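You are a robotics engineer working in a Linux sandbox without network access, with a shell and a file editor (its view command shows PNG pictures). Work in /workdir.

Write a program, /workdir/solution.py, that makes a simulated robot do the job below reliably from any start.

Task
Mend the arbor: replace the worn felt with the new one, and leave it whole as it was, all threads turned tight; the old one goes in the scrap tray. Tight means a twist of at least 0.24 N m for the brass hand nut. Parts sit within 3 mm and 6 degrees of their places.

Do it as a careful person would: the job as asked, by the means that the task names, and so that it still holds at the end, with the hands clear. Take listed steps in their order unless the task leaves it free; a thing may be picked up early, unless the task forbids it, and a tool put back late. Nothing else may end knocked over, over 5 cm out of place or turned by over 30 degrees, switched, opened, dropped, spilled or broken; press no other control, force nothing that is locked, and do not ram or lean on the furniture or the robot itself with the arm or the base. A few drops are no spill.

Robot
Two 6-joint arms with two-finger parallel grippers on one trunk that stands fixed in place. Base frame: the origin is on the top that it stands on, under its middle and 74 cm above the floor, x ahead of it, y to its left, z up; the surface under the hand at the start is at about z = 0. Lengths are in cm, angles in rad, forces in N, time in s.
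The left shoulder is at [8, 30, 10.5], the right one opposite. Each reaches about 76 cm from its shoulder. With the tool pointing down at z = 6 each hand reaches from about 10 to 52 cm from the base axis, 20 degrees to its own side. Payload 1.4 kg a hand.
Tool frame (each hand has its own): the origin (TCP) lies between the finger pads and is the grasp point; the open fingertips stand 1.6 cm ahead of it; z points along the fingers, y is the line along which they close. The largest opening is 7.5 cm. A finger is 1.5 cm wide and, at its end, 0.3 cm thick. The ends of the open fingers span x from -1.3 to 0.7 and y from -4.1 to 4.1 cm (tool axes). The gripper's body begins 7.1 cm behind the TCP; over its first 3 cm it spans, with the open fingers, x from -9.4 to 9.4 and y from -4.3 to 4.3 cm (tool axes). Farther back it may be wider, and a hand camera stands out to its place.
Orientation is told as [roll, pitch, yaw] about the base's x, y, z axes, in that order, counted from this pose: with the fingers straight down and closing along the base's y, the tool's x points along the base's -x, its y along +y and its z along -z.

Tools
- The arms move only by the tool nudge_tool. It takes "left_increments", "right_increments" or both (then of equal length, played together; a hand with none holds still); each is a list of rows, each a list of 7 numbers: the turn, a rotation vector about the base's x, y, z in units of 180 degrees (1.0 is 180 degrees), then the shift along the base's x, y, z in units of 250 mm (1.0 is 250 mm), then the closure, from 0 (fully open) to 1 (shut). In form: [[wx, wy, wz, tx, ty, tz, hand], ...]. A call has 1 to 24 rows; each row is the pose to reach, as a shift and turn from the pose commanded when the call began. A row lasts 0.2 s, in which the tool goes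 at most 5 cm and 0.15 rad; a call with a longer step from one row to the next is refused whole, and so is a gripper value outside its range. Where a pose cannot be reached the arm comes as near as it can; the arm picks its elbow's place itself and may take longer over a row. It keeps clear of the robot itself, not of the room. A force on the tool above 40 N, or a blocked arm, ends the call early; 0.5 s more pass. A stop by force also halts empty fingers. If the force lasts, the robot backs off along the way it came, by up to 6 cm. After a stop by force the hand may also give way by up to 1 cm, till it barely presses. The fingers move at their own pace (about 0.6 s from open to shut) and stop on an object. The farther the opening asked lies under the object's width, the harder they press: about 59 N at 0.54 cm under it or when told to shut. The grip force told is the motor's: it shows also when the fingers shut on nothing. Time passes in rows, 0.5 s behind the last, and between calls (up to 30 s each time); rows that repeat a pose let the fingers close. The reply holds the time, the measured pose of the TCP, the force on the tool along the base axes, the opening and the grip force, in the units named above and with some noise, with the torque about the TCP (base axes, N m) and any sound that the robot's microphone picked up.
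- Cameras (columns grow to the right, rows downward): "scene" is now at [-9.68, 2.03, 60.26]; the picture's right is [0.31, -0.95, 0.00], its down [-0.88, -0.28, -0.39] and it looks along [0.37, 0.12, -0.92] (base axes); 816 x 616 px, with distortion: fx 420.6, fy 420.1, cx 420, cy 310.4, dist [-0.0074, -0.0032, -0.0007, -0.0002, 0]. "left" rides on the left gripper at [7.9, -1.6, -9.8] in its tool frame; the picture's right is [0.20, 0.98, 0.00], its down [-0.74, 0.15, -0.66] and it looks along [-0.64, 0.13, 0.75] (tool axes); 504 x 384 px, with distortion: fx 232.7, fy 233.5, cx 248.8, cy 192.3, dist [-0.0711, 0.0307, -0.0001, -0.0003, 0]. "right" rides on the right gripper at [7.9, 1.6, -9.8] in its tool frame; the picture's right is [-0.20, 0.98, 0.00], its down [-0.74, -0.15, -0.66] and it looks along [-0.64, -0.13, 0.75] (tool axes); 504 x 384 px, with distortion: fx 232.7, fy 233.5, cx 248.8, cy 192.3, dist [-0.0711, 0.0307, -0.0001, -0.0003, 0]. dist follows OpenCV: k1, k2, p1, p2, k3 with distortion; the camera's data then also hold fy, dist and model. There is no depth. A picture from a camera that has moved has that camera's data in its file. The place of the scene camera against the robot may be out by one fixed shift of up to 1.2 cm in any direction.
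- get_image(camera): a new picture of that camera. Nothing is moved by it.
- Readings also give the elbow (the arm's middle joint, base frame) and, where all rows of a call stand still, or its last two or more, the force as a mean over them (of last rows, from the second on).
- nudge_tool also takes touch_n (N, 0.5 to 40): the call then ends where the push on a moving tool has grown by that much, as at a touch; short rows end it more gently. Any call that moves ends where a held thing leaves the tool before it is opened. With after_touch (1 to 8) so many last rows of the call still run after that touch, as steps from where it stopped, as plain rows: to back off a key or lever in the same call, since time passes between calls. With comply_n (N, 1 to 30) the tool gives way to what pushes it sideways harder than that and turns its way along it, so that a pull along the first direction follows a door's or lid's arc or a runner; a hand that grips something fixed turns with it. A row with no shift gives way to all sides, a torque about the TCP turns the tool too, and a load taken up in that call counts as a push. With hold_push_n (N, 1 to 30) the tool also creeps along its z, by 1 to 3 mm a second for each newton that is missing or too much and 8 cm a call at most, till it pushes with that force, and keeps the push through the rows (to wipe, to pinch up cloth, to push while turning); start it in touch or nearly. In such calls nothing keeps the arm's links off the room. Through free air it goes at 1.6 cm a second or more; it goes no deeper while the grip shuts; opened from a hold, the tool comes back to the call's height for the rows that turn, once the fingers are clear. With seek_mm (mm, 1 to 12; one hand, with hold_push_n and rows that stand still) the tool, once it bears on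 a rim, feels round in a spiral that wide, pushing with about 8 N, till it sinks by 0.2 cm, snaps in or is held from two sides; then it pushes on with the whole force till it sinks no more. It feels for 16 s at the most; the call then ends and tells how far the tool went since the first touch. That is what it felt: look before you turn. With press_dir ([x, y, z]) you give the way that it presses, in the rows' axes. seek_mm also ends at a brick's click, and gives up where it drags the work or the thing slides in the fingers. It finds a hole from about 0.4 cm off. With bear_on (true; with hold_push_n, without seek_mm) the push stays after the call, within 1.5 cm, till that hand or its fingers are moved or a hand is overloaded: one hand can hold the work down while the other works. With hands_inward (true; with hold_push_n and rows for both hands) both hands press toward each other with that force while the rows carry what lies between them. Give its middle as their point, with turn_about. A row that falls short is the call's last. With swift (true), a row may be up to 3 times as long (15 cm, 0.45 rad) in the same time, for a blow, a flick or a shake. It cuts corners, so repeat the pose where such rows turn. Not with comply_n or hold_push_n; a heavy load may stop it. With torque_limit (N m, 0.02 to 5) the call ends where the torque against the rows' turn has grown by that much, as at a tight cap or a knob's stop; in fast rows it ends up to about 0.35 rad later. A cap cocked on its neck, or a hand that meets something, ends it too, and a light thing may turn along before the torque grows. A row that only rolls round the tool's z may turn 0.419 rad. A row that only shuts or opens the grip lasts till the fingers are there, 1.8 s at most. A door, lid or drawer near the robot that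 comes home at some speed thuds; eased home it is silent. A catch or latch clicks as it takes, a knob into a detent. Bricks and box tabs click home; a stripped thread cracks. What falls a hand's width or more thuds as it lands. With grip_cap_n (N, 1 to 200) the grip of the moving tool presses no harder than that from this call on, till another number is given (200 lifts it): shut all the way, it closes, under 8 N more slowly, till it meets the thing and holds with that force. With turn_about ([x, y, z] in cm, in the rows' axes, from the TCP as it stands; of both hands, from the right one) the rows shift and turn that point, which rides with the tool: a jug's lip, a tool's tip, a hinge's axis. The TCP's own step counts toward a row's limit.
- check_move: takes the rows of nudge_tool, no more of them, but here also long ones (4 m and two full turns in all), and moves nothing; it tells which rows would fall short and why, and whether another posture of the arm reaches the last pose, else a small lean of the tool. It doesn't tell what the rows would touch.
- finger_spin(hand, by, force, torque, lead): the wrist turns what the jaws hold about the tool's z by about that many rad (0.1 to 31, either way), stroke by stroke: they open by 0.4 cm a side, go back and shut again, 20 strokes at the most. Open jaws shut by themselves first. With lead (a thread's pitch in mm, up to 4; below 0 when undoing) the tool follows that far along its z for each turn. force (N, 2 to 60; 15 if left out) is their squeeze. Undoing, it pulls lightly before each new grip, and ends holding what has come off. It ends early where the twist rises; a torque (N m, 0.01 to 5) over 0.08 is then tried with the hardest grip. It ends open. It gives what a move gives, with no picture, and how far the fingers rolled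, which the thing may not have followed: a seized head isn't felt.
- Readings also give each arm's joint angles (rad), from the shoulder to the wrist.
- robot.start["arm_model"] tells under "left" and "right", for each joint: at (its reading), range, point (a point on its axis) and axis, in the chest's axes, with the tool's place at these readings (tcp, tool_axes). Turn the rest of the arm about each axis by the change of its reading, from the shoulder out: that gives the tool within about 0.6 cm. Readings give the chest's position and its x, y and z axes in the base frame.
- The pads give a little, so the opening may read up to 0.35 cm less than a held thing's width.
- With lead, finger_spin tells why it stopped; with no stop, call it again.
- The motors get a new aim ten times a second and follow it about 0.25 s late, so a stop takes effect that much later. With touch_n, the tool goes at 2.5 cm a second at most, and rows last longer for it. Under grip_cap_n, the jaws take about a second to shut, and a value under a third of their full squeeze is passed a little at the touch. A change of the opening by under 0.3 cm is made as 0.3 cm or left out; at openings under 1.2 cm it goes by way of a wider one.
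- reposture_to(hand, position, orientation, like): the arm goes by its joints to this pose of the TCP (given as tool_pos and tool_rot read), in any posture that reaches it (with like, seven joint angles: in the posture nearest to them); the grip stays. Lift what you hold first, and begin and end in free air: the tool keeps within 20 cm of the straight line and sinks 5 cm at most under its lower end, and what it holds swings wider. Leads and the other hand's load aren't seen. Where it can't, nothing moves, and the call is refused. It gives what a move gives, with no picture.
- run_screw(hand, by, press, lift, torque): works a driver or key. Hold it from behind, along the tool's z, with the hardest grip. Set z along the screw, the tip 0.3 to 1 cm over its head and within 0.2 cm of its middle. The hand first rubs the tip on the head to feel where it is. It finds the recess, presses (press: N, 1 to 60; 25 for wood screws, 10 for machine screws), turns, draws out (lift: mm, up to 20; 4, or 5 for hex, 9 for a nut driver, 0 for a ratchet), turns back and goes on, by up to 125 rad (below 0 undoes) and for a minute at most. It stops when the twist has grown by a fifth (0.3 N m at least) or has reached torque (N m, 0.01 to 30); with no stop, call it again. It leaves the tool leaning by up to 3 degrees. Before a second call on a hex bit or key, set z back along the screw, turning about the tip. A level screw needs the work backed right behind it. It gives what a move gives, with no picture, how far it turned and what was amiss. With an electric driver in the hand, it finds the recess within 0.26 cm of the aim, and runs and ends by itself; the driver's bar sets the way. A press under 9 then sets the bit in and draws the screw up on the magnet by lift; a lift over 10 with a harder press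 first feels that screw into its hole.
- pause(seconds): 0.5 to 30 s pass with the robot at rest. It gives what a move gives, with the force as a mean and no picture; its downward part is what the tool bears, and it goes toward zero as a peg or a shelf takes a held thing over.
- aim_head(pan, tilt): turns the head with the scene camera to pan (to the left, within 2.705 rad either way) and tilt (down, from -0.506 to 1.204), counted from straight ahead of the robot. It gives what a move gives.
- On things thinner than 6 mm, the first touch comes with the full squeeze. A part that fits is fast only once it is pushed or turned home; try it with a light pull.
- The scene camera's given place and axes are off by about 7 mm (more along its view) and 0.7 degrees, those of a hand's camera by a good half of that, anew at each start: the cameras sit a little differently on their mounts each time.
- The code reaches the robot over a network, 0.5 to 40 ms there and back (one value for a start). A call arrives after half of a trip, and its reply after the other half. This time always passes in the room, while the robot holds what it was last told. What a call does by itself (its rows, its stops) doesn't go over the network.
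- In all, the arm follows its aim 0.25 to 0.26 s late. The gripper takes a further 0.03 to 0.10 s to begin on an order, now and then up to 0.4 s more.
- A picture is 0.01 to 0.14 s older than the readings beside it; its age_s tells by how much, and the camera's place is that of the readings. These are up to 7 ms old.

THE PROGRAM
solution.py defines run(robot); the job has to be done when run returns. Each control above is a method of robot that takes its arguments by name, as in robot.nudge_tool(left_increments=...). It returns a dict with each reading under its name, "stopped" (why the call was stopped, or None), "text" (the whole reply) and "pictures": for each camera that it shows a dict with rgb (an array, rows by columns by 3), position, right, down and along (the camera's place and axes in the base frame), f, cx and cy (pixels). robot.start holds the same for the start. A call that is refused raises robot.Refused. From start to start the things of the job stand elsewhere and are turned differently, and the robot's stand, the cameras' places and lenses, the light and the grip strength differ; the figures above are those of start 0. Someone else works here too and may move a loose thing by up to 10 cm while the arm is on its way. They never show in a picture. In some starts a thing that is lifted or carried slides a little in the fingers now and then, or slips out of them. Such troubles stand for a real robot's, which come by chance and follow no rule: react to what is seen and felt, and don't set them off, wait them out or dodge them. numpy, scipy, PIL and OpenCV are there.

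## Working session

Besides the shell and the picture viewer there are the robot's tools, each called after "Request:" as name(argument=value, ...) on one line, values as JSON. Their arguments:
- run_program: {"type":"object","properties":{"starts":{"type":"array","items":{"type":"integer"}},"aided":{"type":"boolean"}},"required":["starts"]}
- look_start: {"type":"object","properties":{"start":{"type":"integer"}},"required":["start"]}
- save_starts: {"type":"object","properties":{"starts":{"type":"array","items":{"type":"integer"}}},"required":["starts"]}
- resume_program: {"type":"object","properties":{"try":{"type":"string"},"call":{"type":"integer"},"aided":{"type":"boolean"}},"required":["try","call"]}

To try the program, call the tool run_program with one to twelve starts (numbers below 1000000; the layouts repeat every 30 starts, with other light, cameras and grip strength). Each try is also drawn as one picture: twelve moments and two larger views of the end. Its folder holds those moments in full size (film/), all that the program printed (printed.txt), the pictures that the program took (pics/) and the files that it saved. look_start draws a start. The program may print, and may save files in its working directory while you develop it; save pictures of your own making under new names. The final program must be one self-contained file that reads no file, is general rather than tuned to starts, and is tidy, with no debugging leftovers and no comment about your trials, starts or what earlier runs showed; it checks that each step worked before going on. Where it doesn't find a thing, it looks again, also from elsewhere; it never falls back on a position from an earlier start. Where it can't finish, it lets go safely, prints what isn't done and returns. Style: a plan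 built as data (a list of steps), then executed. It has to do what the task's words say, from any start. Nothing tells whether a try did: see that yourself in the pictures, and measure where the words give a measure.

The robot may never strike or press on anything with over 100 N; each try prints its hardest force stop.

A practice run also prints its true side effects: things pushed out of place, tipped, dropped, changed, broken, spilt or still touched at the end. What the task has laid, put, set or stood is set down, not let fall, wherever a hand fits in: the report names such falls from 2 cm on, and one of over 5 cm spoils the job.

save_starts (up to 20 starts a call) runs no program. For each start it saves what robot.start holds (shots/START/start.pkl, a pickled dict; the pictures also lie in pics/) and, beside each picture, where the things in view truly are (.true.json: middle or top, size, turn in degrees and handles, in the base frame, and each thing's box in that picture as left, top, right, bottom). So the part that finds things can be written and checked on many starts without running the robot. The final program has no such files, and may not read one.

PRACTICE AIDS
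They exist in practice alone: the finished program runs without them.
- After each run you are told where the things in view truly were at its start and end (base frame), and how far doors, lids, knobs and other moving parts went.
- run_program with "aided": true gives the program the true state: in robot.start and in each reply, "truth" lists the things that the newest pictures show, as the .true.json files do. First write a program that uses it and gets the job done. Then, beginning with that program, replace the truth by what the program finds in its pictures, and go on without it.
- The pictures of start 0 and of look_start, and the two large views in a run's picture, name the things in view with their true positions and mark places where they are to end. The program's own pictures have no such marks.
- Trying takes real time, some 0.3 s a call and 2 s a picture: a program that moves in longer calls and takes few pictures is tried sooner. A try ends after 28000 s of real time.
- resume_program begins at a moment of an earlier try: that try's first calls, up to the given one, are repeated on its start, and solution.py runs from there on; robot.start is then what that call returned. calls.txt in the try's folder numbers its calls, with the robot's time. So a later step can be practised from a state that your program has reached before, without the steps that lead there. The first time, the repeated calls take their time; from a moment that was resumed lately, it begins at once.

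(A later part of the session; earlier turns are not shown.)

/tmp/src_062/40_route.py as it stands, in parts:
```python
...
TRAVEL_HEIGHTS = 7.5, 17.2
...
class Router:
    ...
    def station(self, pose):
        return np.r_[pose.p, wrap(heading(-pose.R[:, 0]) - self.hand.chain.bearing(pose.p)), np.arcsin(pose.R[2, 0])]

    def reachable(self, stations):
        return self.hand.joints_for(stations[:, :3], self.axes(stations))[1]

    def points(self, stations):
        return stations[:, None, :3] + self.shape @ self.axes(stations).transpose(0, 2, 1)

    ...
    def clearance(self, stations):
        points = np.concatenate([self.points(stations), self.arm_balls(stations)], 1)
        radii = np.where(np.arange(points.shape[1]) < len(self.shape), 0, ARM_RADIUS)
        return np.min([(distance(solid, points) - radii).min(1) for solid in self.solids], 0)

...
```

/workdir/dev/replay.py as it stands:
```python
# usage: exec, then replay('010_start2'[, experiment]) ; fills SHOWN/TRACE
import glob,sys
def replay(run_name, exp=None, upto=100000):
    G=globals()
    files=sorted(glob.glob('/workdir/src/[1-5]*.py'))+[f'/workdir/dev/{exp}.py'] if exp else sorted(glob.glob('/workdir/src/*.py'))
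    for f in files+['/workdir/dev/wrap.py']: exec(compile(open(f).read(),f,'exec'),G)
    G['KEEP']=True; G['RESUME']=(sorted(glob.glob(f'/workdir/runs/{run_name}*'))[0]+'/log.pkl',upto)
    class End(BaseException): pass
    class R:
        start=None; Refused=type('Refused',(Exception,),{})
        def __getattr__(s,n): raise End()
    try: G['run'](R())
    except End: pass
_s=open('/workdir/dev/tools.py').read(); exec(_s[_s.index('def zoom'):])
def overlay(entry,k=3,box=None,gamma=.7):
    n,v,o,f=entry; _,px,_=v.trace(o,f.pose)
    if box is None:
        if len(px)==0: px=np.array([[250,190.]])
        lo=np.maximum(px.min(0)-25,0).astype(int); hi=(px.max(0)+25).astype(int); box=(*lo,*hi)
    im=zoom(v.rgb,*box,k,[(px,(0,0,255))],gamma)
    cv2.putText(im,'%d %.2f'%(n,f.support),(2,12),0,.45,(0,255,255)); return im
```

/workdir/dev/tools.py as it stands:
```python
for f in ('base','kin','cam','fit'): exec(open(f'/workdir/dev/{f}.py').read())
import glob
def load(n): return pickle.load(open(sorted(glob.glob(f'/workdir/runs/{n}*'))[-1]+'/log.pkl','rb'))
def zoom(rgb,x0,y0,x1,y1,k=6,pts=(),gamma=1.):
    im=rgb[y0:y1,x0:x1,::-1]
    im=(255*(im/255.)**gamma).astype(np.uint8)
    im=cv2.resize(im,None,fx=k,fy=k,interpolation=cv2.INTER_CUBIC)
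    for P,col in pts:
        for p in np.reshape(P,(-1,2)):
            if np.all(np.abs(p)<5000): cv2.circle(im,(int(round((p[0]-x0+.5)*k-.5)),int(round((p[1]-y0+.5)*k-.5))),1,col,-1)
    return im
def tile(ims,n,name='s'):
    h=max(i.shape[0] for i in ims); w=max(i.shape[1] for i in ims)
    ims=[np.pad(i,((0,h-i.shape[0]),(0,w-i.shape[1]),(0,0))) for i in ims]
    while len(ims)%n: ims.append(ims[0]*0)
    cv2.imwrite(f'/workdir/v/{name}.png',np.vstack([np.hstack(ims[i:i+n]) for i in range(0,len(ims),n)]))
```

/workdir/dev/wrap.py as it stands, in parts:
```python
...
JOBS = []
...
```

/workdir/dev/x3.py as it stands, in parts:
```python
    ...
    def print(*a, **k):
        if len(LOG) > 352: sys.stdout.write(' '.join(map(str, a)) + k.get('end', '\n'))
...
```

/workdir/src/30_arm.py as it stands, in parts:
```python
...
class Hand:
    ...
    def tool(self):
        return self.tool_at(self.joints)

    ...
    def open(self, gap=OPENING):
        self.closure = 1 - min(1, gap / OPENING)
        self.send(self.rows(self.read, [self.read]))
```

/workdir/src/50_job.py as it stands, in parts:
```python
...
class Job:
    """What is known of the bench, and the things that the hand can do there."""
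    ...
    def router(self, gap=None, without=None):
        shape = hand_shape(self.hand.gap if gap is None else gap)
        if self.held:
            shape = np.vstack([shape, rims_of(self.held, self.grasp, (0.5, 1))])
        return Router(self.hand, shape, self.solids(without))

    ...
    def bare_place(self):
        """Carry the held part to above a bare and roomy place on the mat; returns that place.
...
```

Request:
run_program(starts=[2034,2035,2036,2037,2038,2039,2040,2041,2042,2043,2044,2045], aided=true)

```text
start 2034: the program ran to its end; ended at 620 s after 359 calls; force stops 0; side effects: none; picture: runs/064_start2034/film.png
truly, at the start (base frame, cm): new felt middle [28.4, 18.0, 1.3], turned 111.0 degrees; steel flange middle [19.0, 7.0, 11.5], turned -90.0 degrees; brass hand nut middle [19.0, 7.0, 12.9], turned -90.0 degrees; worn felt middle [19.0, 7.0, 9.7], turned -90.0 degrees; tray top [15.0, -10.0, 0.4], turned -90.0 degrees; dial gauge middle [23.0, 50.0, 6.2], turned -90.0 degrees; gauge holder middle [23.0, 50.0, 2.4], turned -90.0 degrees; leaflet middle [44.2, -1.3, 13.3], turned -90.0 degrees; scrap tray middle [15.0, -10.0, 1.5], turned -90.0 degrees; black clamp knob middle [9.0, 45.0, 1.1], turned 90.0 degrees; leaflet middle [41.9, 68.0, 13.3], turned -90.0 degrees; blue gauge arm middle [10.4, 53.0, 1.2], turned -86.0 degrees
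truly, at the end (base frame, cm): new felt middle [19.0, 7.0, 9.6], turned 172.0 degrees; steel flange middle [19.0, 7.0, 11.4], turned -102.0 degrees; brass hand nut middle [19.0, 7.0, 12.9], turned 160.0 degrees; worn felt middle [14.8, -10.4, 1.7], turned -108.0 degrees; tray top [15.0, -10.0, 0.4], turned -90.0 degrees; dial gauge middle [23.0, 50.0, 6.2], turned -90.0 degrees; gauge holder middle [23.0, 50.0, 2.4], turned -90.0 degrees; leaflet middle [44.2, -1.3, 13.3], turned -90.0 degrees; black clamp knob middle [9.0, 45.0, 1.1], turned 90.0 degrees; blue gauge arm middle [10.4, 53.0, 1.2], turned -86.0 degrees; scrap tray middle [15.0, -10.0, 1.5], turned -90.0 degrees; leaflet middle [41.9, 68.0, 13.3], turned -90.0 degrees
take off the flange and lay it aside: the part slipped out of the fingers
The arbor is mended.
calls 359 real 652 cpu 23 troubles ['TROUBLE in set_down the part slipped out of the fingers []']

start 2035: the program ran to its end; ended at 644 s after 379 calls; force stops 0; side effects: none; picture: runs/064_start2035/film.png
truly, at the start (base frame, cm): new felt middle [16.8, 24.5, 1.3], turned -33.0 degrees; steel flange middle [19.0, 7.0, 11.5], turned -90.0 degrees; brass hand nut middle [19.0, 7.0, 12.9], turned -90.0 degrees; worn felt middle [19.0, 7.0, 9.7], turned -90.0 degrees; tray top [15.0, -10.0, 0.4], turned -90.0 degrees; dial gauge middle [23.0, 50.0, 6.2], turned -90.0 degrees; gauge holder middle [23.0, 50.0, 2.4], turned -90.0 degrees; leaflet middle [35.6, -0.9, 13.3], turned -96.0 degrees; scrap tray middle [15.0, -10.0, 1.5], turned -90.0 degrees; black clamp knob middle [9.0, 45.0, 1.1], turned 90.0 degrees; leaflet middle [41.9, 68.0, 13.3], turned -90.0 degrees; blue gauge arm middle [10.4, 53.0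, 1.2], turned -86.0 degrees; granite gauge stand middle [18.0, 68.0, 9.1], turned -90.0 degrees
truly, at the end (base frame, cm): new felt middle [19.0, 7.0, 9.6], turned -105.0 degrees; steel flange middle [19.0, 7.0, 11.4], turned -8.0 degrees; brass hand nut middle [19.0, 7.0, 12.9], turned -169.0 degrees; worn felt middle [15.0, -10.4, 1.7], turned -107.0 degrees; tray top [15.0, -10.0, 0.4], turned -90.0 degrees; leaflet middle [35.6, -0.9, 13.3], turned -96.0 degrees; dial gauge middle [23.0, 50.0, 6.2], turned -90.0 degrees; black clamp knob middle [9.0, 45.0, 1.1], turned 90.0 degrees; gauge holder middle [23.0, 50.0, 2.4], turned -90.0 degrees; scrap tray middle [15.0, -10.0, 1.5], turned -90.0 degrees; blue gauge arm middle [10.4, 53.0, 1.2], turned -86.0 degrees
take off the flange and lay it aside: the part slipped out of the fingers
take off the flange and lay it aside: the part slipped out of the fingers
The arbor is mended.
calls 378 real 697 cpu 27 troubles ['TROUBLE in come_above the part slipped out of the fingers []', 'TROUBLE in set_down the part slipped out of the fingers []']

start 2036: the program ran to its end; ended at 936 s after 599 calls; force stops 0; side effects: none; picture: runs/064_start2036/film.png
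truly, at the start (base frame, cm): new felt middle [18.9, 23.4, 1.3], turned -143.0 degrees; steel flange middle [19.0, 7.0, 11.5], turned -90.0 degrees; brass hand nut middle [19.0, 7.0, 12.9], turned -90.0 degrees; worn felt middle [19.0, 7.0, 9.7], turned -90.0 degrees; tray top [15.0, -10.0, 0.4], turned -90.0 degrees; gauge holder middle [23.0, 50.0, 2.4], turned -90.0 degrees; leaflet middle [38.4, 3.8, 13.3], turned -99.0 degrees; black clamp knob middle [9.0, 45.0, 1.1], turned 90.0 degrees; blue gauge arm middle [10.4, 53.0, 1.2], turned -86.0 degrees; scrap tray middle [15.0, -10.0, 1.5], turned -90.0 degrees; leaflet middle [41.9, 68.0, 13.3], turned -90.0 degrees; granite gauge stand middle [18.0, 68.0, 9.1], turned -90.0 degrees
truly, at the end (base frame, cm): new felt middle [19.0, 7.0, 9.6], turned -141.0 degrees; steel flange middle [19.0, 7.0, 11.4], turned -122.0 degrees; brass hand nut middle [19.0, 7.0, 12.9], turned 123.0 degrees; worn felt middle [15.0, -10.2, 1.7], turned -107.0 degrees; tray top [15.0, -10.0, 0.4], turned -90.0 degrees; dial gauge middle [23.0, 50.0, 6.2], turned -90.0 degrees; gauge holder middle [23.0, 50.0, 2.4], turned -90.0 degrees; black clamp knob middle [9.0, 45.0, 1.1], turned 90.0 degrees; leaflet middle [38.4, 3.8, 13.3], turned -99.0 degrees; blue gauge arm middle [10.4, 53.0, 1.2], turned -86.0 degrees; scrap tray middle [15.0, -10.0, 1.5], turned -90.0 degrees; leaflet middle [41.9, 68.0, 13.3], turned -90.0 degrees; granite gauge stand middle [18.0, 68.0, 9.1], turned -90.0 degrees
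unscrew the nut and lay it aside: the part slipped out of the fingers
put the new felt on the spindle: the part slipped out of the fingers
put the flange back: the steel flange is not where it should be
tighten the nut: the nut does not stay tight
tighten the nut: the nut does not stay tight
The arbor is mended.
calls 598 real 965 cpu 30 troubles ['TROUBLE in come_above the part slipped out of the fingers []', 'TROUBLE in steer the steel flange is not where it should be [(0.99, 84)]']

start 2037: the program ran to its end; ended at 446 s after 299 calls; force stops 0; side effects: pa flange is still touched; picture: runs/064_start2037/film.png
truly, at the start (base frame, cm): new felt middle [10.1, 12.6, 1.3], turned 11.0 degrees; steel flange middle [19.0, 7.0, 11.5], turned -90.0 degrees; brass hand nut middle [19.0, 7.0, 12.9], turned -90.0 degrees; worn felt middle [19.0, 7.0, 9.7], turned -90.0 degrees; tray top [15.0, -10.0, 0.4], turned -90.0 degrees; gauge holder middle [23.0, 50.0, 2.4], turned -90.0 degrees; leaflet middle [45.2, 5.1, 13.3], turned -89.0 degrees; black clamp knob middle [9.0, 45.0, 1.1], turned 90.0 degrees; blue gauge arm middle [10.4, 53.0, 1.2], turned -86.0 degrees; scrap tray middle [15.0, -10.0, 1.5], turned -90.0 degrees; leaflet middle [41.9, 68.0, 13.3], turned -90.0 degrees; granite gauge stand middle [18.0, 68.0, 9.1], turned -90.0 degrees
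truly, at the end (base frame, cm): new felt middle [19.0, 7.0, 9.7], turned 171.0 degrees; steel flange middle [23.9, 0.5, 6.2], turned 128.0 degrees; brass hand nut middle [21.5, 19.8, 1.0], turned -96.0 degrees; worn felt middle [15.2, -10.3, 1.7], turned -107.0 degrees; tray top [15.0, -10.0, 0.4], turned -90.0 degrees; scrap tray middle [15.0, -10.0, 1.5], turned -90.0 degrees; leaflet middle [45.2, 5.1, 13.3], turned -89.0 degrees
take off the flange and lay it aside: the part slipped out of the fingers
take off the flange and lay it aside: the part slipped out of the fingers
put the new felt on the spindle: the part slipped out of the fingers
put the new felt on the spindle: the part slipped out of the fingers
put the flange back: the part slipped out of the fingers
put the flange back: the part slipped out of the fingers
put the flange back: the steel flange lies slanted in the fingers
put the flange back: the hand cannot get down there
put the flange back: the steel flange lies slanted in the fingers
put the flange back: the hand cannot get down there
put the flange back: the steel flange lies slanted in the fingers
put the flange back: the hand cannot get down there
put the flange back: the steel flange lies slanted in the fingers
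put the flange back: the hand cannot get down there
put the flange back: the steel flange lies slanted in the fingers
put the flange back: the hand cannot get down there
put the flange back: the steel flange lies slanted in the fingers
put the flange back: the hand cannot get down there
put the flange back: the steel flange lies slanted in the fingers
put the flange back: the hand cannot get down there
put the flange back: the steel flange lies slanted in the fingers
put the flange back: the hand cannot get down there
put the flange back: the steel flange lies slanted in the fingers
put the flange back: the hand cannot get down there
put the flange back: the steel flange lies slanted in the fingers
put the flange back: the hand cannot get down there
put the flange back: the steel flange lies slanted in the fingers
put the flange back: the hand cannot get down there
put the flange back: the steel flange lies slanted in the fingers
Not done: put the flange back; screw the nut down; tighten the nut; take the hand away
calls 298 real 465 cpu 41 troubles ['TROUBLE in come_above the part slipped out of the fingers []', 'TROUBLE in come_above the part slipped out of the fingers []', 'TROUBLE in travel the part slipped out of the fingers []', 'TROUBLE in steer the part slipped out of the fingers [(0.94, 87), (0.93, 87), (0.96, 171)]', 'TROUBLE in pick_up the part slipped out of the fingers [(0.99, 84), (0.98, 84), (0.19, 69)', 'TROUBLE in travel the part slipped out of the fingers []']

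start 2038: the program ran to its end; ended at 1025 s after 476 calls; force stops 0; side effects: pa nut is still touched; picture: runs/064_start2038/film.png
truly, at the start (base frame, cm): new felt middle [16.2, 18.3, 1.3], turned -88.0 degrees; steel flange middle [19.0, 7.0, 11.5], turned -90.0 degrees; brass hand nut middle [19.0, 7.0, 12.9], turned -90.0 degrees; worn felt middle [19.0, 7.0, 9.7], turned -90.0 degrees; tray top [15.0, -10.0, 0.4], turned -90.0 degrees; dial gauge middle [23.0, 50.0, 6.2], turned -90.0 degrees; leaflet middle [38.0, 2.9, 13.3], turned -89.0 degrees; gauge holder middle [23.0, 50.0, 2.4], turned -90.0 degrees; scrap tray middle [15.0, -10.0, 1.5], turned -90.0 degrees; black clamp knob middle [9.0, 45.0, 1.1], turned 90.0 degrees; leaflet middle [41.9, 68.0, 13.3], turned -90.0 degrees; blue gauge arm middle [10.4, 53.0, 1.2], turned -86.0 degrees; granite gauge stand middle [18.0, 68.0, 9.1], turned -90.0 degrees
truly, at the end (base frame, cm): new felt middle [16.2, 18.3, 1.3], turned -88.0 degrees; steel flange middle [19.0, 7.0, 11.5], turned -90.0 degrees; brass hand nut middle [5.7, 3.1, 1.9], turned -48.0 degrees; worn felt middle [19.0, 7.0, 9.7], turned -90.0 degrees; tray top [15.0, -10.0, 0.4], turned -90.0 degrees; scrap tray middle [15.0, -10.0, 1.5], turned -90.0 degrees; leaflet middle [38.0, 2.9, 13.3], turned -89.0 degrees; black clamp knob middle [9.0, 45.0, 1.1], turned 90.0 degrees
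es otherwise than it seemed
unscrew the nut and lay it aside: the brass hand nut lies otherwise than it seemed
unscrew the nut and lay it aside: the brass hand nut lies otherwise than it seemed
unscrew the nut and lay it aside: the hand cannot get down there
unscrew the nut and lay it aside: the brass hand nut is nowhere to be seen
unscrew the nut and lay it aside: the hand cannot get down there
unscrew the nut and lay it aside: the brass hand nut is nowhere to be seen
unscrew the nut and lay it aside: the hand cannot get down there
unscrew the nut and lay it aside: the brass hand nut is nowhere to be seen
unscrew the nut and lay it aside: the brass hand nut lies otherwise than it seemed
unscrew the nut and lay it aside: the hand cannot get down there
unscrew the nut and lay it aside: the brass hand nut is nowhere to be seen
unscrew the nut and lay it aside: the brass hand nut lies otherwise than it seemed
unscrew the nut and lay it aside: the hand cannot get down there
unscrew the nut and lay it aside: the brass hand nut is nowhere to be seen
unscrew the nut and lay it aside: the brass hand nut lies otherwise than it seemed
unscrew the nut and lay it aside: the hand cannot get down there
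unscrew the nut and lay it aside: the brass hand nut is nowhere to be seen
unscrew the nut and lay it aside: the brass hand nut is not where it should be
unscrew the nut and lay it aside: the brass hand nut is not where it should be
unscrew the nut and lay it aside: the brass hand nut lies otherwise than it seemed
unscrew the nut and lay it aside: the brass hand nut lies otherwise than it seemed
unscrew the nut and lay it aside: the brass hand nut is not where it should be
unscrew the nut and lay it aside: the brass hand nut lies otherwise than it seemed
Not done: unscrew the nut and lay it aside; take off the flange and lay it aside; put the worn felt in the scrap tray; put the new felt on the spindle; put the flange back; screw the nut down; tighten the nut; take the hand away
calls 476 real 1233 cpu 404 troubles ['TROUBLE in come_above the part slipped out of the fingers []', 'TROUBLE in pick_up the brass hand nut lies otherwise than it seemed [(0.21, 124), (0.25, 1', 'TROUBLE in steer the brass hand nut lies otherwise than it seemed [(0.45, 117), (0.45, 116', 'TROUBLE in steer the brass hand nut lies otherwise than it seemed [(0.62, 116), (0.53, 116', 'TROUBLE in come_above the hand cannot get down there []', 'TROUBLE in come_above the hand cannot get down there []']

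start 2039: the program ran to its end; ended at 708 s after 431 calls; force stops 0; side effects: none; picture: runs/064_start2039/film.png
truly, at the start (base frame, cm): new felt middle [10.0, 12.0, 1.3], turned 170.0 degrees; steel flange middle [19.0, 7.0, 11.5], turned -90.0 degrees; brass hand nut middle [19.0, 7.0, 12.9], turned -90.0 degrees; worn felt middle [19.0, 7.0, 9.7], turned -90.0 degrees; tray top [15.0, -10.0, 0.4], turned -90.0 degrees; leaflet middle [41.5, 10.4, 13.3], turned -94.0 degrees; gauge holder middle [23.0, 50.0, 2.4], turned -90.0 degrees; black clamp knob middle [9.0, 45.0, 1.1], turned 90.0 degrees; blue gauge arm middle [10.4, 53.0, 1.2], turned -86.0 degrees; scrap tray middle [15.0, -10.0, 1.5], turned -90.0 degrees; leaflet middle [41.9, 68.0, 13.3], turned -90.0 degrees; granite gauge stand middle [18.0, 68.0, 9.1], turned -90.0 degrees
truly, at the end (base frame, cm): new felt middle [19.0, 7.0, 9.6], turned 147.0 degrees; steel flange middle [19.0, 7.0, 11.4], turned -91.0 degrees; brass hand nut middle [19.0, 7.0, 12.9], turned -169.0 degrees; worn felt middle [14.7, -11.0, 1.7], turned -107.0 degrees; tray top [15.0, -10.0, 0.4], turned -90.0 degrees; leaflet middle [41.5, 10.4, 13.3], turned -94.0 degrees; dial gauge middle [23.0, 50.0, 6.2], turned -90.0 degrees; gauge holder middle [23.0, 50.0, 2.4], turned -90.0 degrees; black clamp knob middle [9.0, 45.0, 1.1], turned 90.0 degrees; scrap tray middle [15.0, -10.0, 1.5], turned -90.0 degrees; blue gauge arm middle [10.4, 53.0, 1.2], turned -86.0 degrees
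put the new felt on the spindle: the part slipped out of the fingers
put the new felt on the spindle: the new felt is not where it should be
put the new felt on the spindle: the new felt lies askew in the fingers
put the new felt on the spindle: the part slipped out of the fingers
put the new felt on the spindle: the new felt lies slanted in the fingers
put the new felt on the spindle: the new felt lies slanted in the fingers
The arbor is mended.
calls 430 real 778 cpu 51 troubles ['TROUBLE in travel the part slipped out of the fingers []', 'TROUBLE in pick_up the new felt is not where it should be [(0.14, 104), (0.25, 107), (0.25', 'TROUBLE in check_grasp the new felt lies askew in the fingers [(0.33, 94), (0.27, 94), (0.', 'TROUBLE in come_above the part slipped out of the fingers []']

start 2040: the program ran to its end; ended at 645 s after 374 calls; force stops 0; side effects: none; picture: runs/064_start2040/film.png
truly, at the start (base frame, cm): new felt middle [18.1, 21.3, 1.3], turned -82.0 degrees; steel flange middle [19.0, 7.0, 11.5], turned -90.0 degrees; brass hand nut middle [19.0, 7.0, 12.9], turned -90.0 degrees; worn felt middle [19.0, 7.0, 9.7], turned -90.0 degrees; tray top [15.0, -10.0, 0.4], turned -90.0 degrees; leaflet middle [38.0, -5.1, 13.3], turned -81.0 degrees; dial gauge middle [23.0, 50.0, 6.2], turned -90.0 degrees; scrap tray middle [15.0, -10.0, 1.5], turned -90.0 degrees; gauge holder middle [23.0, 50.0, 2.4], turned -90.0 degrees; black clamp knob middle [9.0, 45.0, 1.1], turned 90.0 degrees; leaflet middle [41.9, 68.0, 13.3], turned -90.0 degrees; blue gauge arm middle [10.4, 53.0, 1.2], turned -86.0 degrees
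truly, at the end (base frame, cm): new felt middle [19.0, 7.0, 9.6], turned -65.0 degrees; steel flange middle [19.0, 7.0, 11.4], turned -48.0 degrees; brass hand nut middle [19.0, 7.0, 12.9], turned 163.0 degrees; worn felt middle [15.3, -9.9, 1.7], turned -107.0 degrees; tray top [15.0, -10.0, 0.4], turned -90.0 degrees; dial gauge middle [23.0, 50.0, 6.2], turned -90.0 degrees; gauge holder middle [23.0, 50.0, 2.4], turned -90.0 degrees; leaflet middle [38.0, -5.1, 13.3], turned -81.0 degrees; scrap tray middle [15.0, -10.0, 1.5], turned -90.0 degrees; black clamp knob middle [9.0, 45.0, 1.1], turned 90.0 degrees; blue gauge arm middle [10.4, 53.0, 1.2], turned -86.0 degrees; leaflet middle [41.9, 68.0, 13.3], turned -90.0 degrees; granite gauge stand middle [18.0, 68.0, 9.1], turned -90.0 degrees
take off the flange and lay it aside: the part slipped out of the fingers
put the new felt on the spindle: the part slipped out of the fingers
The arbor is mended.
calls 373 real 683 cpu 28 troubles ['TROUBLE in set_down the part slipped out of the fingers []', 'TROUBLE in travel the part slipped out of the fingers []']

start 2041: the program ran to its end; ended at 770 s after 372 calls; force stops 0; side effects: none; picture: runs/064_start2041/film.png
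truly, at the start (base frame, cm): new felt middle [16.3, 22.6, 1.3], turned 7.0 degrees; steel flange middle [19.0, 7.0, 11.5], turned -90.0 degrees; brass hand nut middle [19.0, 7.0, 12.9], turned -90.0 degrees; worn felt middle [19.0, 7.0, 9.7], turned -90.0 degrees; tray top [15.0, -10.0, 0.4], turned -90.0 degrees; dial gauge middle [23.0, 50.0, 6.2], turned -90.0 degrees; gauge holder middle [23.0, 50.0, 2.4], turned -90.0 degrees; leaflet middle [43.0, -1.9, 13.3], turned -83.0 degrees; scrap tray middle [15.0, -10.0, 1.5], turned -90.0 degrees; black clamp knob middle [9.0, 45.0, 1.1], turned 90.0 degrees; leaflet middle [41.9, 68.0, 13.3], turned -90.0 degrees; blue gauge arm middle [10.4, 53.0, 1.2], turned -86.0 degrees; granite gauge stand middle [18.0, 68.0, 9.1], turned -90.0 degrees
truly, at the end (base frame, cm): steel flange middle [5.7, 10.2, 0.6], turned -59.0 degrees; worn felt middle [14.8, -7.4, 2.8], turned -132.0 degrees; tray top [15.0, -10.0, 0.4], turned -90.0 degrees; scrap tray middle [15.0, -10.0, 1.5], turned -90.0 degrees; leaflet middle [43.0, -1.9, 13.3], turned -83.0 degrees
lt is not where it should be
put the worn felt in the scrap tray: the worn felt is not where it should be
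put the worn felt in the scrap tray: the worn felt is not where it should be
put the worn felt in the scrap tray: the worn felt is not where it should be
put the worn felt in the scrap tray: the worn felt is not where it should be
put the worn felt in the scrap tray: the worn felt is not where it should be
put the worn felt in the scrap tray: the worn felt is not where it should be
put the worn felt in the scrap tray: the worn felt is not where it should be
put the worn felt in the scrap tray: the worn felt is not where it should be
put the worn felt in the scrap tray: the worn felt is not where it should be
put the worn felt in the scrap tray: the worn felt is not where it should be
put the worn felt in the scrap tray: the worn felt is not where it should be
put the worn felt in the scrap tray: the worn felt is not where it should be
put the worn felt in the scrap tray: the worn felt lies otherwise than it seemed
put the worn felt in the scrap tray: the worn felt is not where it should be
put the worn felt in the scrap tray: the worn felt is not where it should be
put the worn felt in the scrap tray: the worn felt is not where it should be
put the worn felt in the scrap tray: the worn felt is not where it should be
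put the worn felt in the scrap tray: the worn felt is not where it should be
put the worn felt in the scrap tray: the worn felt is not where it should be
put the worn felt in the scrap tray: the worn felt is not where it should be
put the worn felt in the scrap tray: the worn felt is not where it should be
put the worn felt in the scrap tray: the worn felt is not where it should be
put the worn felt in the scrap tray: the worn felt is not where it should be
Not done: put the worn felt in the scrap tray; put the new felt on the spindle; put the flange back; screw the nut down; tighten the nut; take the hand away
calls 371 real 945 cpu 349 troubles ['TROUBLE in set_down the part slipped out of the fingers []', 'TROUBLE in come_above the part slipped out of the fingers []', 'TROUBLE in steer the worn felt is not where it should be [(0.24, 113), (0.2, 100), (0.26, ', 'TROUBLE in steer the worn felt is not where it should be [(0.32, 119), (0.18, 117), (0.31,', 'TROUBLE in steer the worn felt is not where it should be [(0.32, 115), (0.23, 69), (0.38, ', 'TROUBLE in steer the worn felt is not where it should be [(0.24, 119), (0.42, 95), (0.74, ']

start 2042: the program ran to its end; ended at 661 s after 390 calls; force stops 0; side effects: none; picture: runs/064_start2042/film.png
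truly, at the start (base frame, cm): new felt middle [25.6, 18.8, 1.3], turned -44.0 degrees; steel flange middle [19.0, 7.0, 11.5], turned -90.0 degrees; brass hand nut middle [19.0, 7.0, 12.9], turned -90.0 degrees; worn felt middle [19.0, 7.0, 9.7], turned -90.0 degrees; tray top [15.0, -10.0, 0.4], turned -90.0 degrees; gauge holder middle [23.0, 50.0, 2.4], turned -90.0 degrees; black clamp knob middle [9.0, 45.0, 1.1], turned 90.0 degrees; leaflet middle [45.6, 4.5, 13.3], turned -90.0 degrees; blue gauge arm middle [10.4, 53.0, 1.2], turned -86.0 degrees; scrap tray middle [15.0, -10.0, 1.5], turned -90.0 degrees; leaflet middle [41.9, 68.0, 13.3], turned -90.0 degrees; granite gauge stand middle [18.0, 68.0, 9.1], turned -90.0 degrees
truly, at the end (base frame, cm): new felt middle [19.0, 7.0, 9.6], turned -118.0 degrees; steel flange middle [19.0, 7.0, 11.4], turned -80.0 degrees; brass hand nut middle [19.0, 7.0, 12.9], turned -169.0 degrees; worn felt middle [13.8, -11.8, 1.7], turned -105.0 degrees; tray top [12.5, -12.6, 0.4], turned -92.0 degrees; leaflet middle [45.6, 4.5, 13.3], turned -90.0 degrees; gauge holder middle [23.0, 50.0, 2.4], turned -90.0 degrees; black clamp knob middle [9.0, 45.0, 1.1], turned 90.0 degrees; scrap tray middle [12.5, -12.6, 1.5], turned -92.0 degrees; blue gauge arm middle [10.4, 53.0, 1.2], turned -86.0 degrees
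unscrew the nut and lay it aside: the part slipped out of the fingers
put the new felt on the spindle: the part slipped out of the fingers
put the flange back: the part slipped out of the fingers
The arbor is mended.
calls 389 real 690 cpu 27 troubles ['TROUBLE in come_above the part slipped out of the fingers []', 'TROUBLE in steer the part slipped out of the fingers [(0.94, 87), (0.93, 87), (0.96, 158)]', 'TROUBLE in travel the part slipped out of the fingers []']

start 2043: the program ran to its end; ended at 760 s after 468 calls; force stops 0; side effects: none; picture: runs/064_start2043/film.png
truly, at the start (base frame, cm): new felt middle [13.0, 14.7, 1.3], turned 17.0 degrees; steel flange middle [19.0, 7.0, 11.5], turned -90.0 degrees; brass hand nut middle [19.0, 7.0, 12.9], turned -90.0 degrees; worn felt middle [19.0, 7.0, 9.7], turned -90.0 degrees; tray top [15.0, -10.0, 0.4], turned -90.0 degrees; dial gauge middle [23.0, 50.0, 6.2], turned -90.0 degrees; gauge holder middle [23.0, 50.0, 2.4], turned -90.0 degrees; black clamp knob middle [9.0, 45.0, 1.1], turned 90.0 degrees; leaflet middle [45.7, 3.1, 13.3], turned -90.0 degrees; scrap tray middle [15.0, -10.0, 1.5], turned -90.0 degrees; blue gauge arm middle [10.4, 53.0, 1.2], turned -86.0 degrees; leaflet middle [41.9, 68.0, 13.3], turned -90.0 degrees; granite gauge stand middle [18.0, 68.0, 9.1], turned -90.0 degrees
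truly, at the end (base frame, cm): new felt middle [19.0, 7.0, 9.6], turned 153.0 degrees; steel flange middle [19.0, 7.0, 11.4], turned -175.0 degrees; brass hand nut middle [19.0, 7.0, 12.9], turned 161.0 degrees; worn felt middle [15.1, -10.2, 1.7], turned -129.0 degrees; tray top [15.0, -10.0, 0.4], turned -90.0 degrees; leaflet middle [45.7, 3.1, 13.3], turned -90.0 degrees; gauge holder middle [23.0, 50.0, 2.4], turned -90.0 degrees; black clamp knob middle [9.0, 45.0, 1.1], turned 90.0 degrees; scrap tray middle [15.0, -10.0, 1.5], turned -90.0 degrees; blue gauge arm middle [10.4, 53.0, 1.2], turned -86.0 degrees
take off the flange and lay it aside: the part slipped out of the fingers
put the new felt on the spindle: the new felt lies slanted in the fingers
put the new felt on the spindle: the part slipped out of the fingers
put the new felt on the spindle: the new felt lies slanted in the fingers
put the new felt on the spindle: the new felt lies slanted in the fingers
put the new felt on the spindle: the part slipped out of the fingers
put the new felt on the spindle: the new felt lies slanted in the fingers
put the flange back: the steel flange is not where it should be
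The arbor is mended.
calls 467 real 805 cpu 41 troubles ['TROUBLE in come_above the part slipped out of the fingers []', 'TROUBLE in pick_up the part slipped out of the fingers [(0.97, 117), (0.12, 95), (0.1, 94)', 'TROUBLE in travel the part slipped out of the fingers []', 'TROUBLE in steer the steel flange is not where it should be [(0.88, 84), (0.94, 49), (0.73']

start 2044: the program ran to its end; ended at 652 s after 364 calls; force stops 0; side effects: none; picture: runs/064_start2044/film.png
truly, at the start (base frame, cm): new felt middle [19.2, 21.1, 1.3], turned 13.0 degrees; steel flange middle [19.0, 7.0, 11.5], turned -90.0 degrees; brass hand nut middle [19.0, 7.0, 12.9], turned -90.0 degrees; worn felt middle [19.0, 7.0, 9.7], turned -90.0 degrees; tray top [15.0, -10.0, 0.4], turned -90.0 degrees; dial gauge middle [23.0, 50.0, 6.2], turned -90.0 degrees; gauge holder middle [23.0, 50.0, 2.4], turned -90.0 degrees; leaflet middle [40.4, 1.3, 13.3], turned -100.0 degrees; scrap tray middle [15.0, -10.0, 1.5], turned -90.0 degrees; black clamp knob middle [9.0, 45.0, 1.1], turned 90.0 degrees; leaflet middle [41.9, 68.0, 13.3], turned -90.0 degrees; blue gauge arm middle [10.4, 53.0, 1.2], turned -86.0 degrees; granite gauge stand middle [18.0, 68.0, 9.1], turned -90.0 degrees
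truly, at the end (base frame, cm): new felt middle [19.0, 7.0, 9.6], turned -100.0 degrees; steel flange middle [19.0, 7.0, 11.4], turned -73.0 degrees; brass hand nut middle [19.0, 7.0, 12.9], turned 167.0 degrees; worn felt middle [14.8, -10.2, 1.7], turned -107.0 degrees; tray top [15.0, -10.0, 0.4], turned -90.0 degrees; leaflet middle [40.4, 1.3, 13.3], turned -100.0 degrees; dial gauge middle [23.0, 50.0, 6.2], turned -90.0 degrees; gauge holder middle [23.0, 50.0, 2.4], turned -90.0 degrees; black clamp knob middle [9.0, 45.0, 1.1], turned 90.0 degrees; scrap tray middle [15.0, -10.0, 1.5], turned -90.0 degrees; blue gauge arm middle [10.4, 53.0, 1.2], turned -86.0 degrees
put the new felt on the spindle: the part slipped out of the fingers
The arbor is mended.
calls 364 real 665 cpu 22 troubles ['TROUBLE in pick_up the part slipped out of the fingers [(0.85, 65), (0.97, 116), (0.1, 96)']

start 2045: the program ran to its end; ended at 674 s after 409 calls; force stops 0; side effects: none; picture: runs/064_start2045/film.png
truly, at the start (base frame, cm): new felt middle [24.2, 28.2, 1.3], turned 32.0 degrees; steel flange middle [19.0, 7.0, 11.5], turned -90.0 degrees; brass hand nut middle [19.0, 7.0, 12.9], turned -90.0 degrees; worn felt middle [19.0, 7.0, 9.7], turned -90.0 degrees; tray top [15.0, -10.0, 0.4], turned -90.0 degrees; gauge holder middle [23.0, 50.0, 2.4], turned -90.0 degrees; leaflet middle [40.3, 3.7, 13.3], turned -93.0 degrees; black clamp knob middle [9.0, 45.0, 1.1], turned 90.0 degrees; blue gauge arm middle [10.4, 53.0, 1.2], turned -86.0 degrees; scrap tray middle [15.0, -10.0, 1.5], turned -90.0 degrees; leaflet middle [41.9, 68.0, 13.3], turned -90.0 degrees; granite gauge stand middle [18.0, 68.0, 9.1], turned -90.0 degrees
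truly, at the end (base frame, cm): new felt middle [19.0, 7.0, 9.6], turned 22.0 degrees; steel flange middle [19.0, 7.0, 11.4], turned 105.0 degrees; brass hand nut middle [19.0, 7.0, 12.9], turned -169.0 degrees; worn felt middle [15.0, -10.0, 1.7], turned -107.0 degrees; tray top [15.0, -10.0, 0.4], turned -90.0 degrees; dial gauge middle [23.0, 50.0, 6.2], turned -90.0 degrees; gauge holder middle [23.0, 50.0, 2.4], turned -90.0 degrees; black clamp knob middle [9.0, 45.0, 1.1], turned 90.0 degrees; leaflet middle [40.3, 3.7, 13.3], turned -93.0 degrees; blue gauge arm middle [10.4, 53.0, 1.2], turned -86.0 degrees; scrap tray middle [15.0, -10.0, 1.5], turned -90.0 degrees; granite gauge stand middle [18.0, 68.0, 9.1], turned -90.0 degrees; leaflet middle [41.9, 68.0, 13.3], turned -90.0 degrees
take off the flange and lay it aside: the part slipped out of the fingers
take off the flange and lay it aside: the part slipped out of the fingers
put the new felt on the spindle: the part slipped out of the fingers
put the flange back: the steel flange lies slanted in the fingers
The arbor is mended.
calls 408 real 713 cpu 30 troubles ['TROUBLE in lift_off the part slipped out of the fingers []', 'TROUBLE in set_down the part slipped out of the fingers []', 'TROUBLE in pick_up the part slipped out of the fingers [(0.21, 70), (0.96, 117), (0.1, 114']
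```

```bash
cd /workdir && grep -n "TROUBLE\|^[a-z]" runs/064_start2037/trace.txt | cut -c1-150 | sed -n 18,75p; awk '/#27[0-9] /{f=1} f' runs/064_start2037/trace.txt | cut -c1-170 | head -70
```

```text
240:come_over array 0.00 array
243:   TROUBLE in come_above the part slipped out of the fingers []
244:recover . steel flange
249:pick_up steel flange
274:come_over array 0.00 array
278:come_over = [29.  5.  0.]
280:fit_grasp .
281:fit_grasp = True
282:set_down [29.  5.  0.]
289:take_off worn felt
308:come_over ([15.08 -9.62  0.  ]) 0.40
312:come_over = [15.08 -9.62  0.4 ]
317:set_down [ 15.29 -10.52   0.4 ]
324:pick_up new felt
349:enter_spindle 0
352:   TROUBLE in travel the part slipped out of the fingers []
353:recover . new felt
358:pick_up new felt
387:enter_spindle 0
396:   TROUBLE in steer the part slipped out of the fingers [(0.94, 87), (0.93, 87), (0.96, 171)]
397:recover . new felt
401:on_spindle new felt
407:on_spindle = True
408:take_off new felt
424:enter_spindle 0
470:pick_up steel flange
491:  TROUBLE in pick_up the part slipped out of the fingers [(0.99, 84), (0.98, 84), (0.19, 69)]
492:recover . steel flange
497:pick_up steel flange
522:enter_spindle 0
525:   TROUBLE in travel the part slipped out of the fingers []
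526:recover . steel flange
531:pick_up steel flange
560:recover . steel flange
563:    TROUBLE in come_above the hand cannot get down there []
564:recover . steel flange
565:recover . steel flange
568:    TROUBLE in come_above the hand cannot get down there []
569:recover . steel flange
570:recover . steel flange
573:    TROUBLE in come_above the hand cannot get down there []
574:recover . steel flange
575:recover . steel flange
578:    TROUBLE in come_above the hand cannot get down there []
579:recover . steel flange
580:recover . steel flange
583:    TROUBLE in come_above the hand cannot get down there []
584:recover . steel flange
585:recover . steel flange
588:    TROUBLE in come_above the hand cannot get down there []
589:recover . steel flange
590:recover . steel flange
593:    TROUBLE in come_above the hand cannot get down there []
594:recover . steel flange
595:recover . steel flange
598:    TROUBLE in come_above the hand cannot get down there []
599:recover . steel flange
600:recover . steel flange
   #270 pic left
   find steel flange [29.5   5.45  0.6 ] axis[-0. -0.  1.] [(0.95, 84)] 1
  #271 t416 n3 d [ 0.02 -0.13 -1.26] w-0.00 -> [29.32  4.57  2.18] yaw-1.810 F [0.7, -0.5, 0.6] Mz -0.01 gap 6.02
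  #272 pic left
  find steel flange [29.46  5.32  0.59] axis[0. 0. 1.] [(0.93, 84)] 1
  #273 t416 n1 d [-0.15  0.08 -0.25] w0.00 -> [29.16  4.73  1.91] yaw-1.808 F [1.0, -1.6, 0.7] Mz -0.02 gap 6.02
   #274 t418 n1 d [0. 0. 0.] w0.00 -> [29.11  4.73  1.85] yaw-1.808 F [-2.9, 4.8, 0.4] Mz -0.07 gap 4.1
  #275 t419 n6 d [-0.03  0.04  5.53] w-0.00 -> [29.02  4.95  6.76] yaw-1.807 F [0.1, 0.6, -5.2] Mz -0.01 gap 4.1
   #276 pic left [('steel', [29.6, 5.6, 5.4], 1)]
  fit_grasp .
  fit_grasp = True
  grasp [-0.17  0.02  0.69] tilt[ 0. -0.] [(0.83, 88), (0.83, 88)]
enter_spindle 0
 travel (19.00,7.04,17.10,0)
   #277 t422 n15 d [-10.62   1.35  10.54] w0.76 -> [27.23  3.9  14.76] yaw-1.068 F [4.6, -6.8, 2.7] Mz 0.08 gap 0.83 heard: thud stopped in row 9 (left hand): the held th
   TROUBLE in travel the part slipped out of the fingers []
recover . steel flange
   #278 t423 n1 d [0. 0. 0.] w0.00 -> [27.2   3.92 14.74] yaw-1.068 F [1.3, -2.5, 0.6] Mz -0.03 gap 5.54
  #279 t424 n1 d [0. 0. 0.] w0.00 -> [27.18  3.94 14.76] yaw-1.068 F [-0.5, 1.3, -0.7] Mz 0.01 gap 7.49
 #280 pic left [('steel', [24.0, 0.4, 1.2], 160)]
 find steel flange [24.05  0.49  1.25] axis[ 0.23 -0.23  0.94] [(1.0, 84), (1.0, 84), (1.0, 84)] 77
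pick_up steel flange
  #281 t426 n1 d [0. 0. 0.] w0.00 -> [27.19  4.   14.8 ] yaw-1.068 F [-0.9, 0.1, -0.6] Mz 0.01 gap 6.02
 come_to_pick steel flange
  come_above array . array
    #283 t428 n4 d [-3.83 -4.39 -7.12] w0.46 -> [23.56 -0.15  8.02] yaw-0.611 F [2.0, -2.9, 1.6] Mz 0.01 gap 6.02
  come_above = .
 come_to_pick = ([23.93  0.58  2.56  0.41  0.  ],0.80)
   #284 pic left
   find steel flange [24.09  0.4   1.23] axis[ 0.23 -0.22  0.95] [(1.0, 84), (1.0, 84), (1.0, 84)] 25
   #285 t432 n14 d [-0.15 -0.23 -3.33] w0.00 -> [23.23 -0.54  4.42] yaw-0.611 F [2.3, -3.9, 0.6] Mz -0.02 gap 6.02
   #286 pic left
   find steel flange [24.18  0.45  1.24] axis[ 0.24 -0.22  0.95] [(0.94, 84), (0.94, 84), (0.94, 84)] 25
   #287 t435 n11 d [0.25 0.19 0.31] w0.00 -> [23.42 -0.41  4.48] yaw-0.606 F [-3.5, 4.7, -1.9] Mz 0.03 gap 6.02
   #288 pic left
   find steel flange [24.16  0.49  1.24] axis[ 0.23 -0.23  0.94] [(1.0, 84), (1.0, 84), (1.0, 84)] 25
   #289 t438 n11 d [0.06 0.08 0.22] w-0.00 -> [23.57 -0.42  4.83] yaw-0.618 F [0.5, -1.5, 0.5] Mz 0.02 gap 6.02
   #290 pic left
   find steel flange [24.14  0.44  1.24] axis[ 0.23 -0.22  0.95] [(0.96, 84), (0.95, 84), (0.95, 84)] 25
   #291 t441 n11 d [-0.14  0.06 -0.12] w0.01 -> [23.39 -0.26  4.7 ] yaw-0.607 F [0.0, 1.5, -0.8] Mz 0.0 gap 6.02
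  #292 t442 n4 d [ 0.08 -0.22 -1.98] w-0.00 -> [23.54 -0.64  3.01] yaw-0.608 F [-0.2, -1.6, 1.5] Mz 0.03 gap 6.02
  #293 pic left
  find steel flange [24.03  0.36  1.22] axis[ 0.23 -0.22  0.95] [(0.96, 84), (0.96, 84), (0.96, 84)] 25
  #294 t443 n1 d [-0.19  0.18 -0.27] w-0.00 -> [23.33 -0.43  2.57] yaw-0.611 F [3.6, -1.6, -1.2] Mz 0.07 gap 6.02
   #295 t445 n1 d [0. 0. 0.] w0.00 -> [23.36 -0.45  2.55] yaw-0.613 F [-0.2, 0.8, -0.2] Mz 0.05 gap 4.03
  #296 t446 n6 d [-0.03  0.04  5.46] w0.00 -> [23.26 -0.27  7.54] yaw-0.614 F [-0.3, 2.0, -2.6] Mz -0.01 gap 4.03
   #297 pic left [('steel', [23.9, 0.5, 6.2], 159)]
  fit_grasp .
  fit_grasp = True
  grasp [-0.35 -0.01  0.62] tilt[-17.9  -0. ] [(0.68, 79), (0.67, 79)]
recover . steel flange
 come_over array 0.00 array
  come_above array . array
    TROUBLE in come_above the hand cannot get down there []
recover . steel flange
recover . steel flange
 come_over array 0.00 array
  come_above array . array
    TROUBLE in come_above the hand cannot get down there []
recover . steel flange
recover . steel flange
 come_over array 0.00 array
  come_above array . array
    TROUBLE in come_above the hand cannot get down there []
recover . steel flange
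recover . steel flange
 come_over array 0.00 array
  come_above array . array
    TROUBLE in come_above the hand cannot get down there []
recover . steel flange
```

View /workdir/runs/064_start2037/film.png

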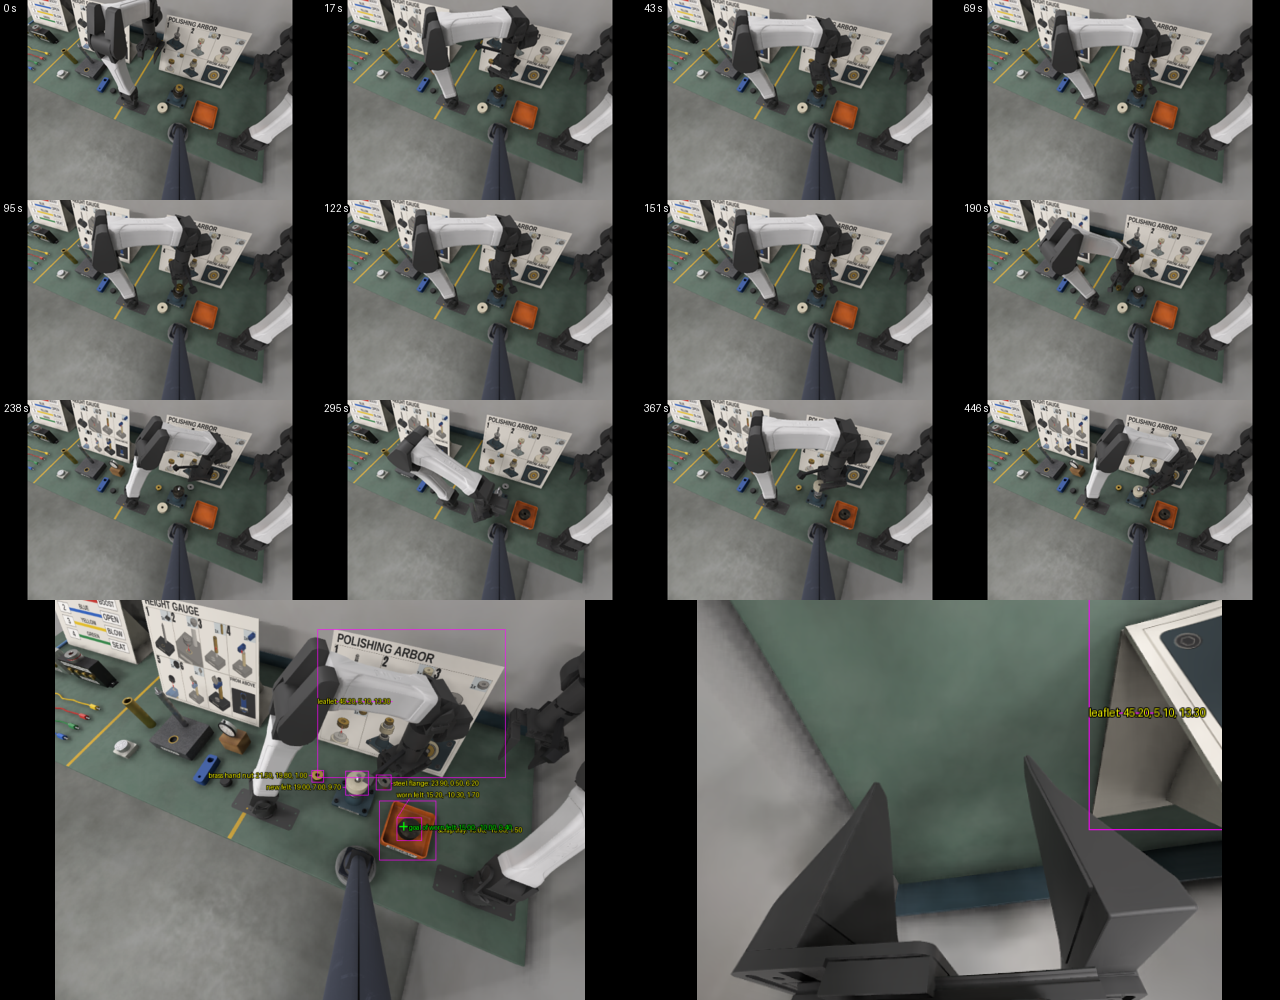

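```bash
cd /workdir && cat /tmp/rp.py; cat dev/edit.py
```

```text
import sys
exec(open('/workdir/dev/replay.py').read())
replay(sys.argv[1],upto=int(sys.argv[2])); print('\n'.join(l[:200] for l in TRACE[-int(sys.argv[3]):]))
import re
s=None; path=None
def edit(p):
    global s,path
    save(); path='/workdir/'+p; s=open(path).read()
def save():
    if path: open(path,'w').write(s)
def sub(a,b):
    global s
    assert s.count(a)==1,(a,s.count(a))
    s=s.replace(a,b)
def method(name,new):
    global s
    m=re.search(r'    def %s\(.*?(?=\n    def |\n    @|\n    # ---|\n\n\S|\Z)'%name,s,re.S)
    assert m,name
    tail='\n' if s[m.end()-1]=='\n' else ''
    s=s[:m.start()]+new.strip('\n')+tail+s[m.end():]
```

```bash
cd /workdir && cat dev/replay.py && cat > /tmp/d37.py <<'E'
exec(open('/workdir/dev/replay.py').read())
replay('064_start2037', upto=298)
job=JOBS[-1]
print(job.held.name, job.slant, job.hand.tool.p, {p.name:v.p for p,v in job.loose.items()}, job.cluttered)
r=job.router(); st=r.station(job.hand.tool); print('station',st,'clear',r.clearance(st[None]))
old=Job.come_above
def ca(self, stations, router, merit):
    above = stations.copy(); above[:, 2] = np.maximum(TRAVEL_HEIGHTS[0], stations[:, 2] + 4.2)
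    room = np.min([router.clearance(stations + share * (above - stations)) for share in np.linspace(0, 1, 4)], 0)
    lowest = router.points(stations)[..., 2].min(1)
    print('n',len(stations),'room',(room>0.1).sum(),'lowest',lowest.min(),lowest.max(),'reach',router.reachable(stations).sum(),router.reachable(above).sum())
    print(np.unique(stations[:,:2],axis=0))
    raise SystemExit
Job.come_above=ca
job.bare_place()
E
python3 /tmp/d37.py 2>&1 | tail -60
```

```text
# usage: exec, then replay('010_start2'[, experiment]) ; fills SHOWN/TRACE
import glob,sys
def replay(run_name, exp=None, upto=100000):
    G=globals()
    files=sorted(glob.glob('/workdir/src/[1-5]*.py'))+[f'/workdir/dev/{exp}.py'] if exp else sorted(glob.glob('/workdir/src/*.py'))
    for f in files+['/workdir/dev/wrap.py']: exec(compile(open(f).read(),f,'exec'),G)
    G['KEEP']=True; G['RESUME']=(sorted(glob.glob(f'/workdir/runs/{run_name}*'))[0]+'/log.pkl',upto)
    class End(BaseException): pass
    class R:
        start=None; Refused=type('Refused',(Exception,),{})
        def __getattr__(s,n): raise End()
    try: G['run'](R())
    except End: pass
_s=open('/workdir/dev/tools.py').read(); exec(_s[_s.index('def zoom'):])
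def overlay(entry,k=3,box=None,gamma=.7):
    n,v,o,f=entry; _,px,_=v.trace(o,f.pose)
    if box is None:
        if len(px)==0: px=np.array([[250,190.]])
        lo=np.maximum(px.min(0)-25,0).astype(int); hi=(px.max(0)+25).astype(int); box=(*lo,*hi)
    im=zoom(v.rgb,*box,k,[(px,(0,0,255))],gamma)
    cv2.putText(im,'%d %.2f'%(n,f.support),(2,12),0,.45,(0,255,255)); return im
put the flange back: the steel flange lies slanted in the fingers
put the flange back: the hand cannot get down there
put the flange back: the steel flange lies slanted in the fingers
put the flange back: the hand cannot get down there
put the flange back: the steel flange lies slanted in the fingers
put the flange back: the hand cannot get down there
put the flange back: the steel flange lies slanted in the fingers
put the flange back: the hand cannot get down there
put the flange back: the steel flange lies slanted in the fingers
put the flange back: the hand cannot get down there
put the flange back: the steel flange lies slanted in the fingers
put the flange back: the hand cannot get down there
put the flange back: the steel flange lies slanted in the fingers
put the flange back: the hand cannot get down there
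put the flange back: the steel flange lies slanted in the fingers
Not done: put the flange back; screw the nut down; tighten the nut; take the hand away
calls 298 real 39 cpu 39 troubles ['TROUBLE in come_above the part slipped out of the fingers []', 'TROUBLE in come_above the part slipped out of the fingers []', 'TROUBLE in travel the part slipped out of the fingers []', 'TROUBLE in steer the part slipped out of the fingers [(0.94, 87), (0.93, 87), (0.96, 171)]', 'TROUBLE in pick_up the part slipped out of the fingers [(0.99, 84), (0.98, 84), (0.19, 69)', 'TROUBLE in travel the part slipped out of the fingers []']
steel flange 0.3173192112950264 [23.84  0.61  7.39] {'brass hand nut': array([21.09, 20.06,  1.9 ]), 'worn felt': array([ 15.26, -10.49,   3.42])} []
station [23.84  0.61  7.39  0.41  0.01] clear [2.78]
n 360 room 158 lowest -0.1305249498695269 -0.130524949869526 reach 360 360
[[ 4. 10.]
 [ 4. 12.]
 [ 5. 10.]
 [ 5. 12.]
 [ 6. 10.]
 [ 6. 11.]
 [ 7.  7.]
 [ 7. 10.]
 [ 8. 10.]
 [ 9.  3.]
 [ 9.  7.]
 [ 9.  9.]
 [ 9. 10.]
 [ 9. 13.]
 [10.  3.]
 [10.  5.]
 [10.  7.]
 [10. 10.]
 [10. 12.]
 [11.  6.]
 [11.  8.]
 [15. 17.]
 [15. 18.]
 [28.  3.]
 [28.  5.]
 [28.  8.]
 [28. 10.]
 [28. 13.]
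 [28. 14.]
 [28. 15.]
 [29.  0.]
 [29.  7.]
 [29.  8.]
 [29.  9.]
 [29. 11.]
 [29. 13.]
 [29. 14.]
 [30.  4.]
 [30.  7.]
 [30.  8.]]
```

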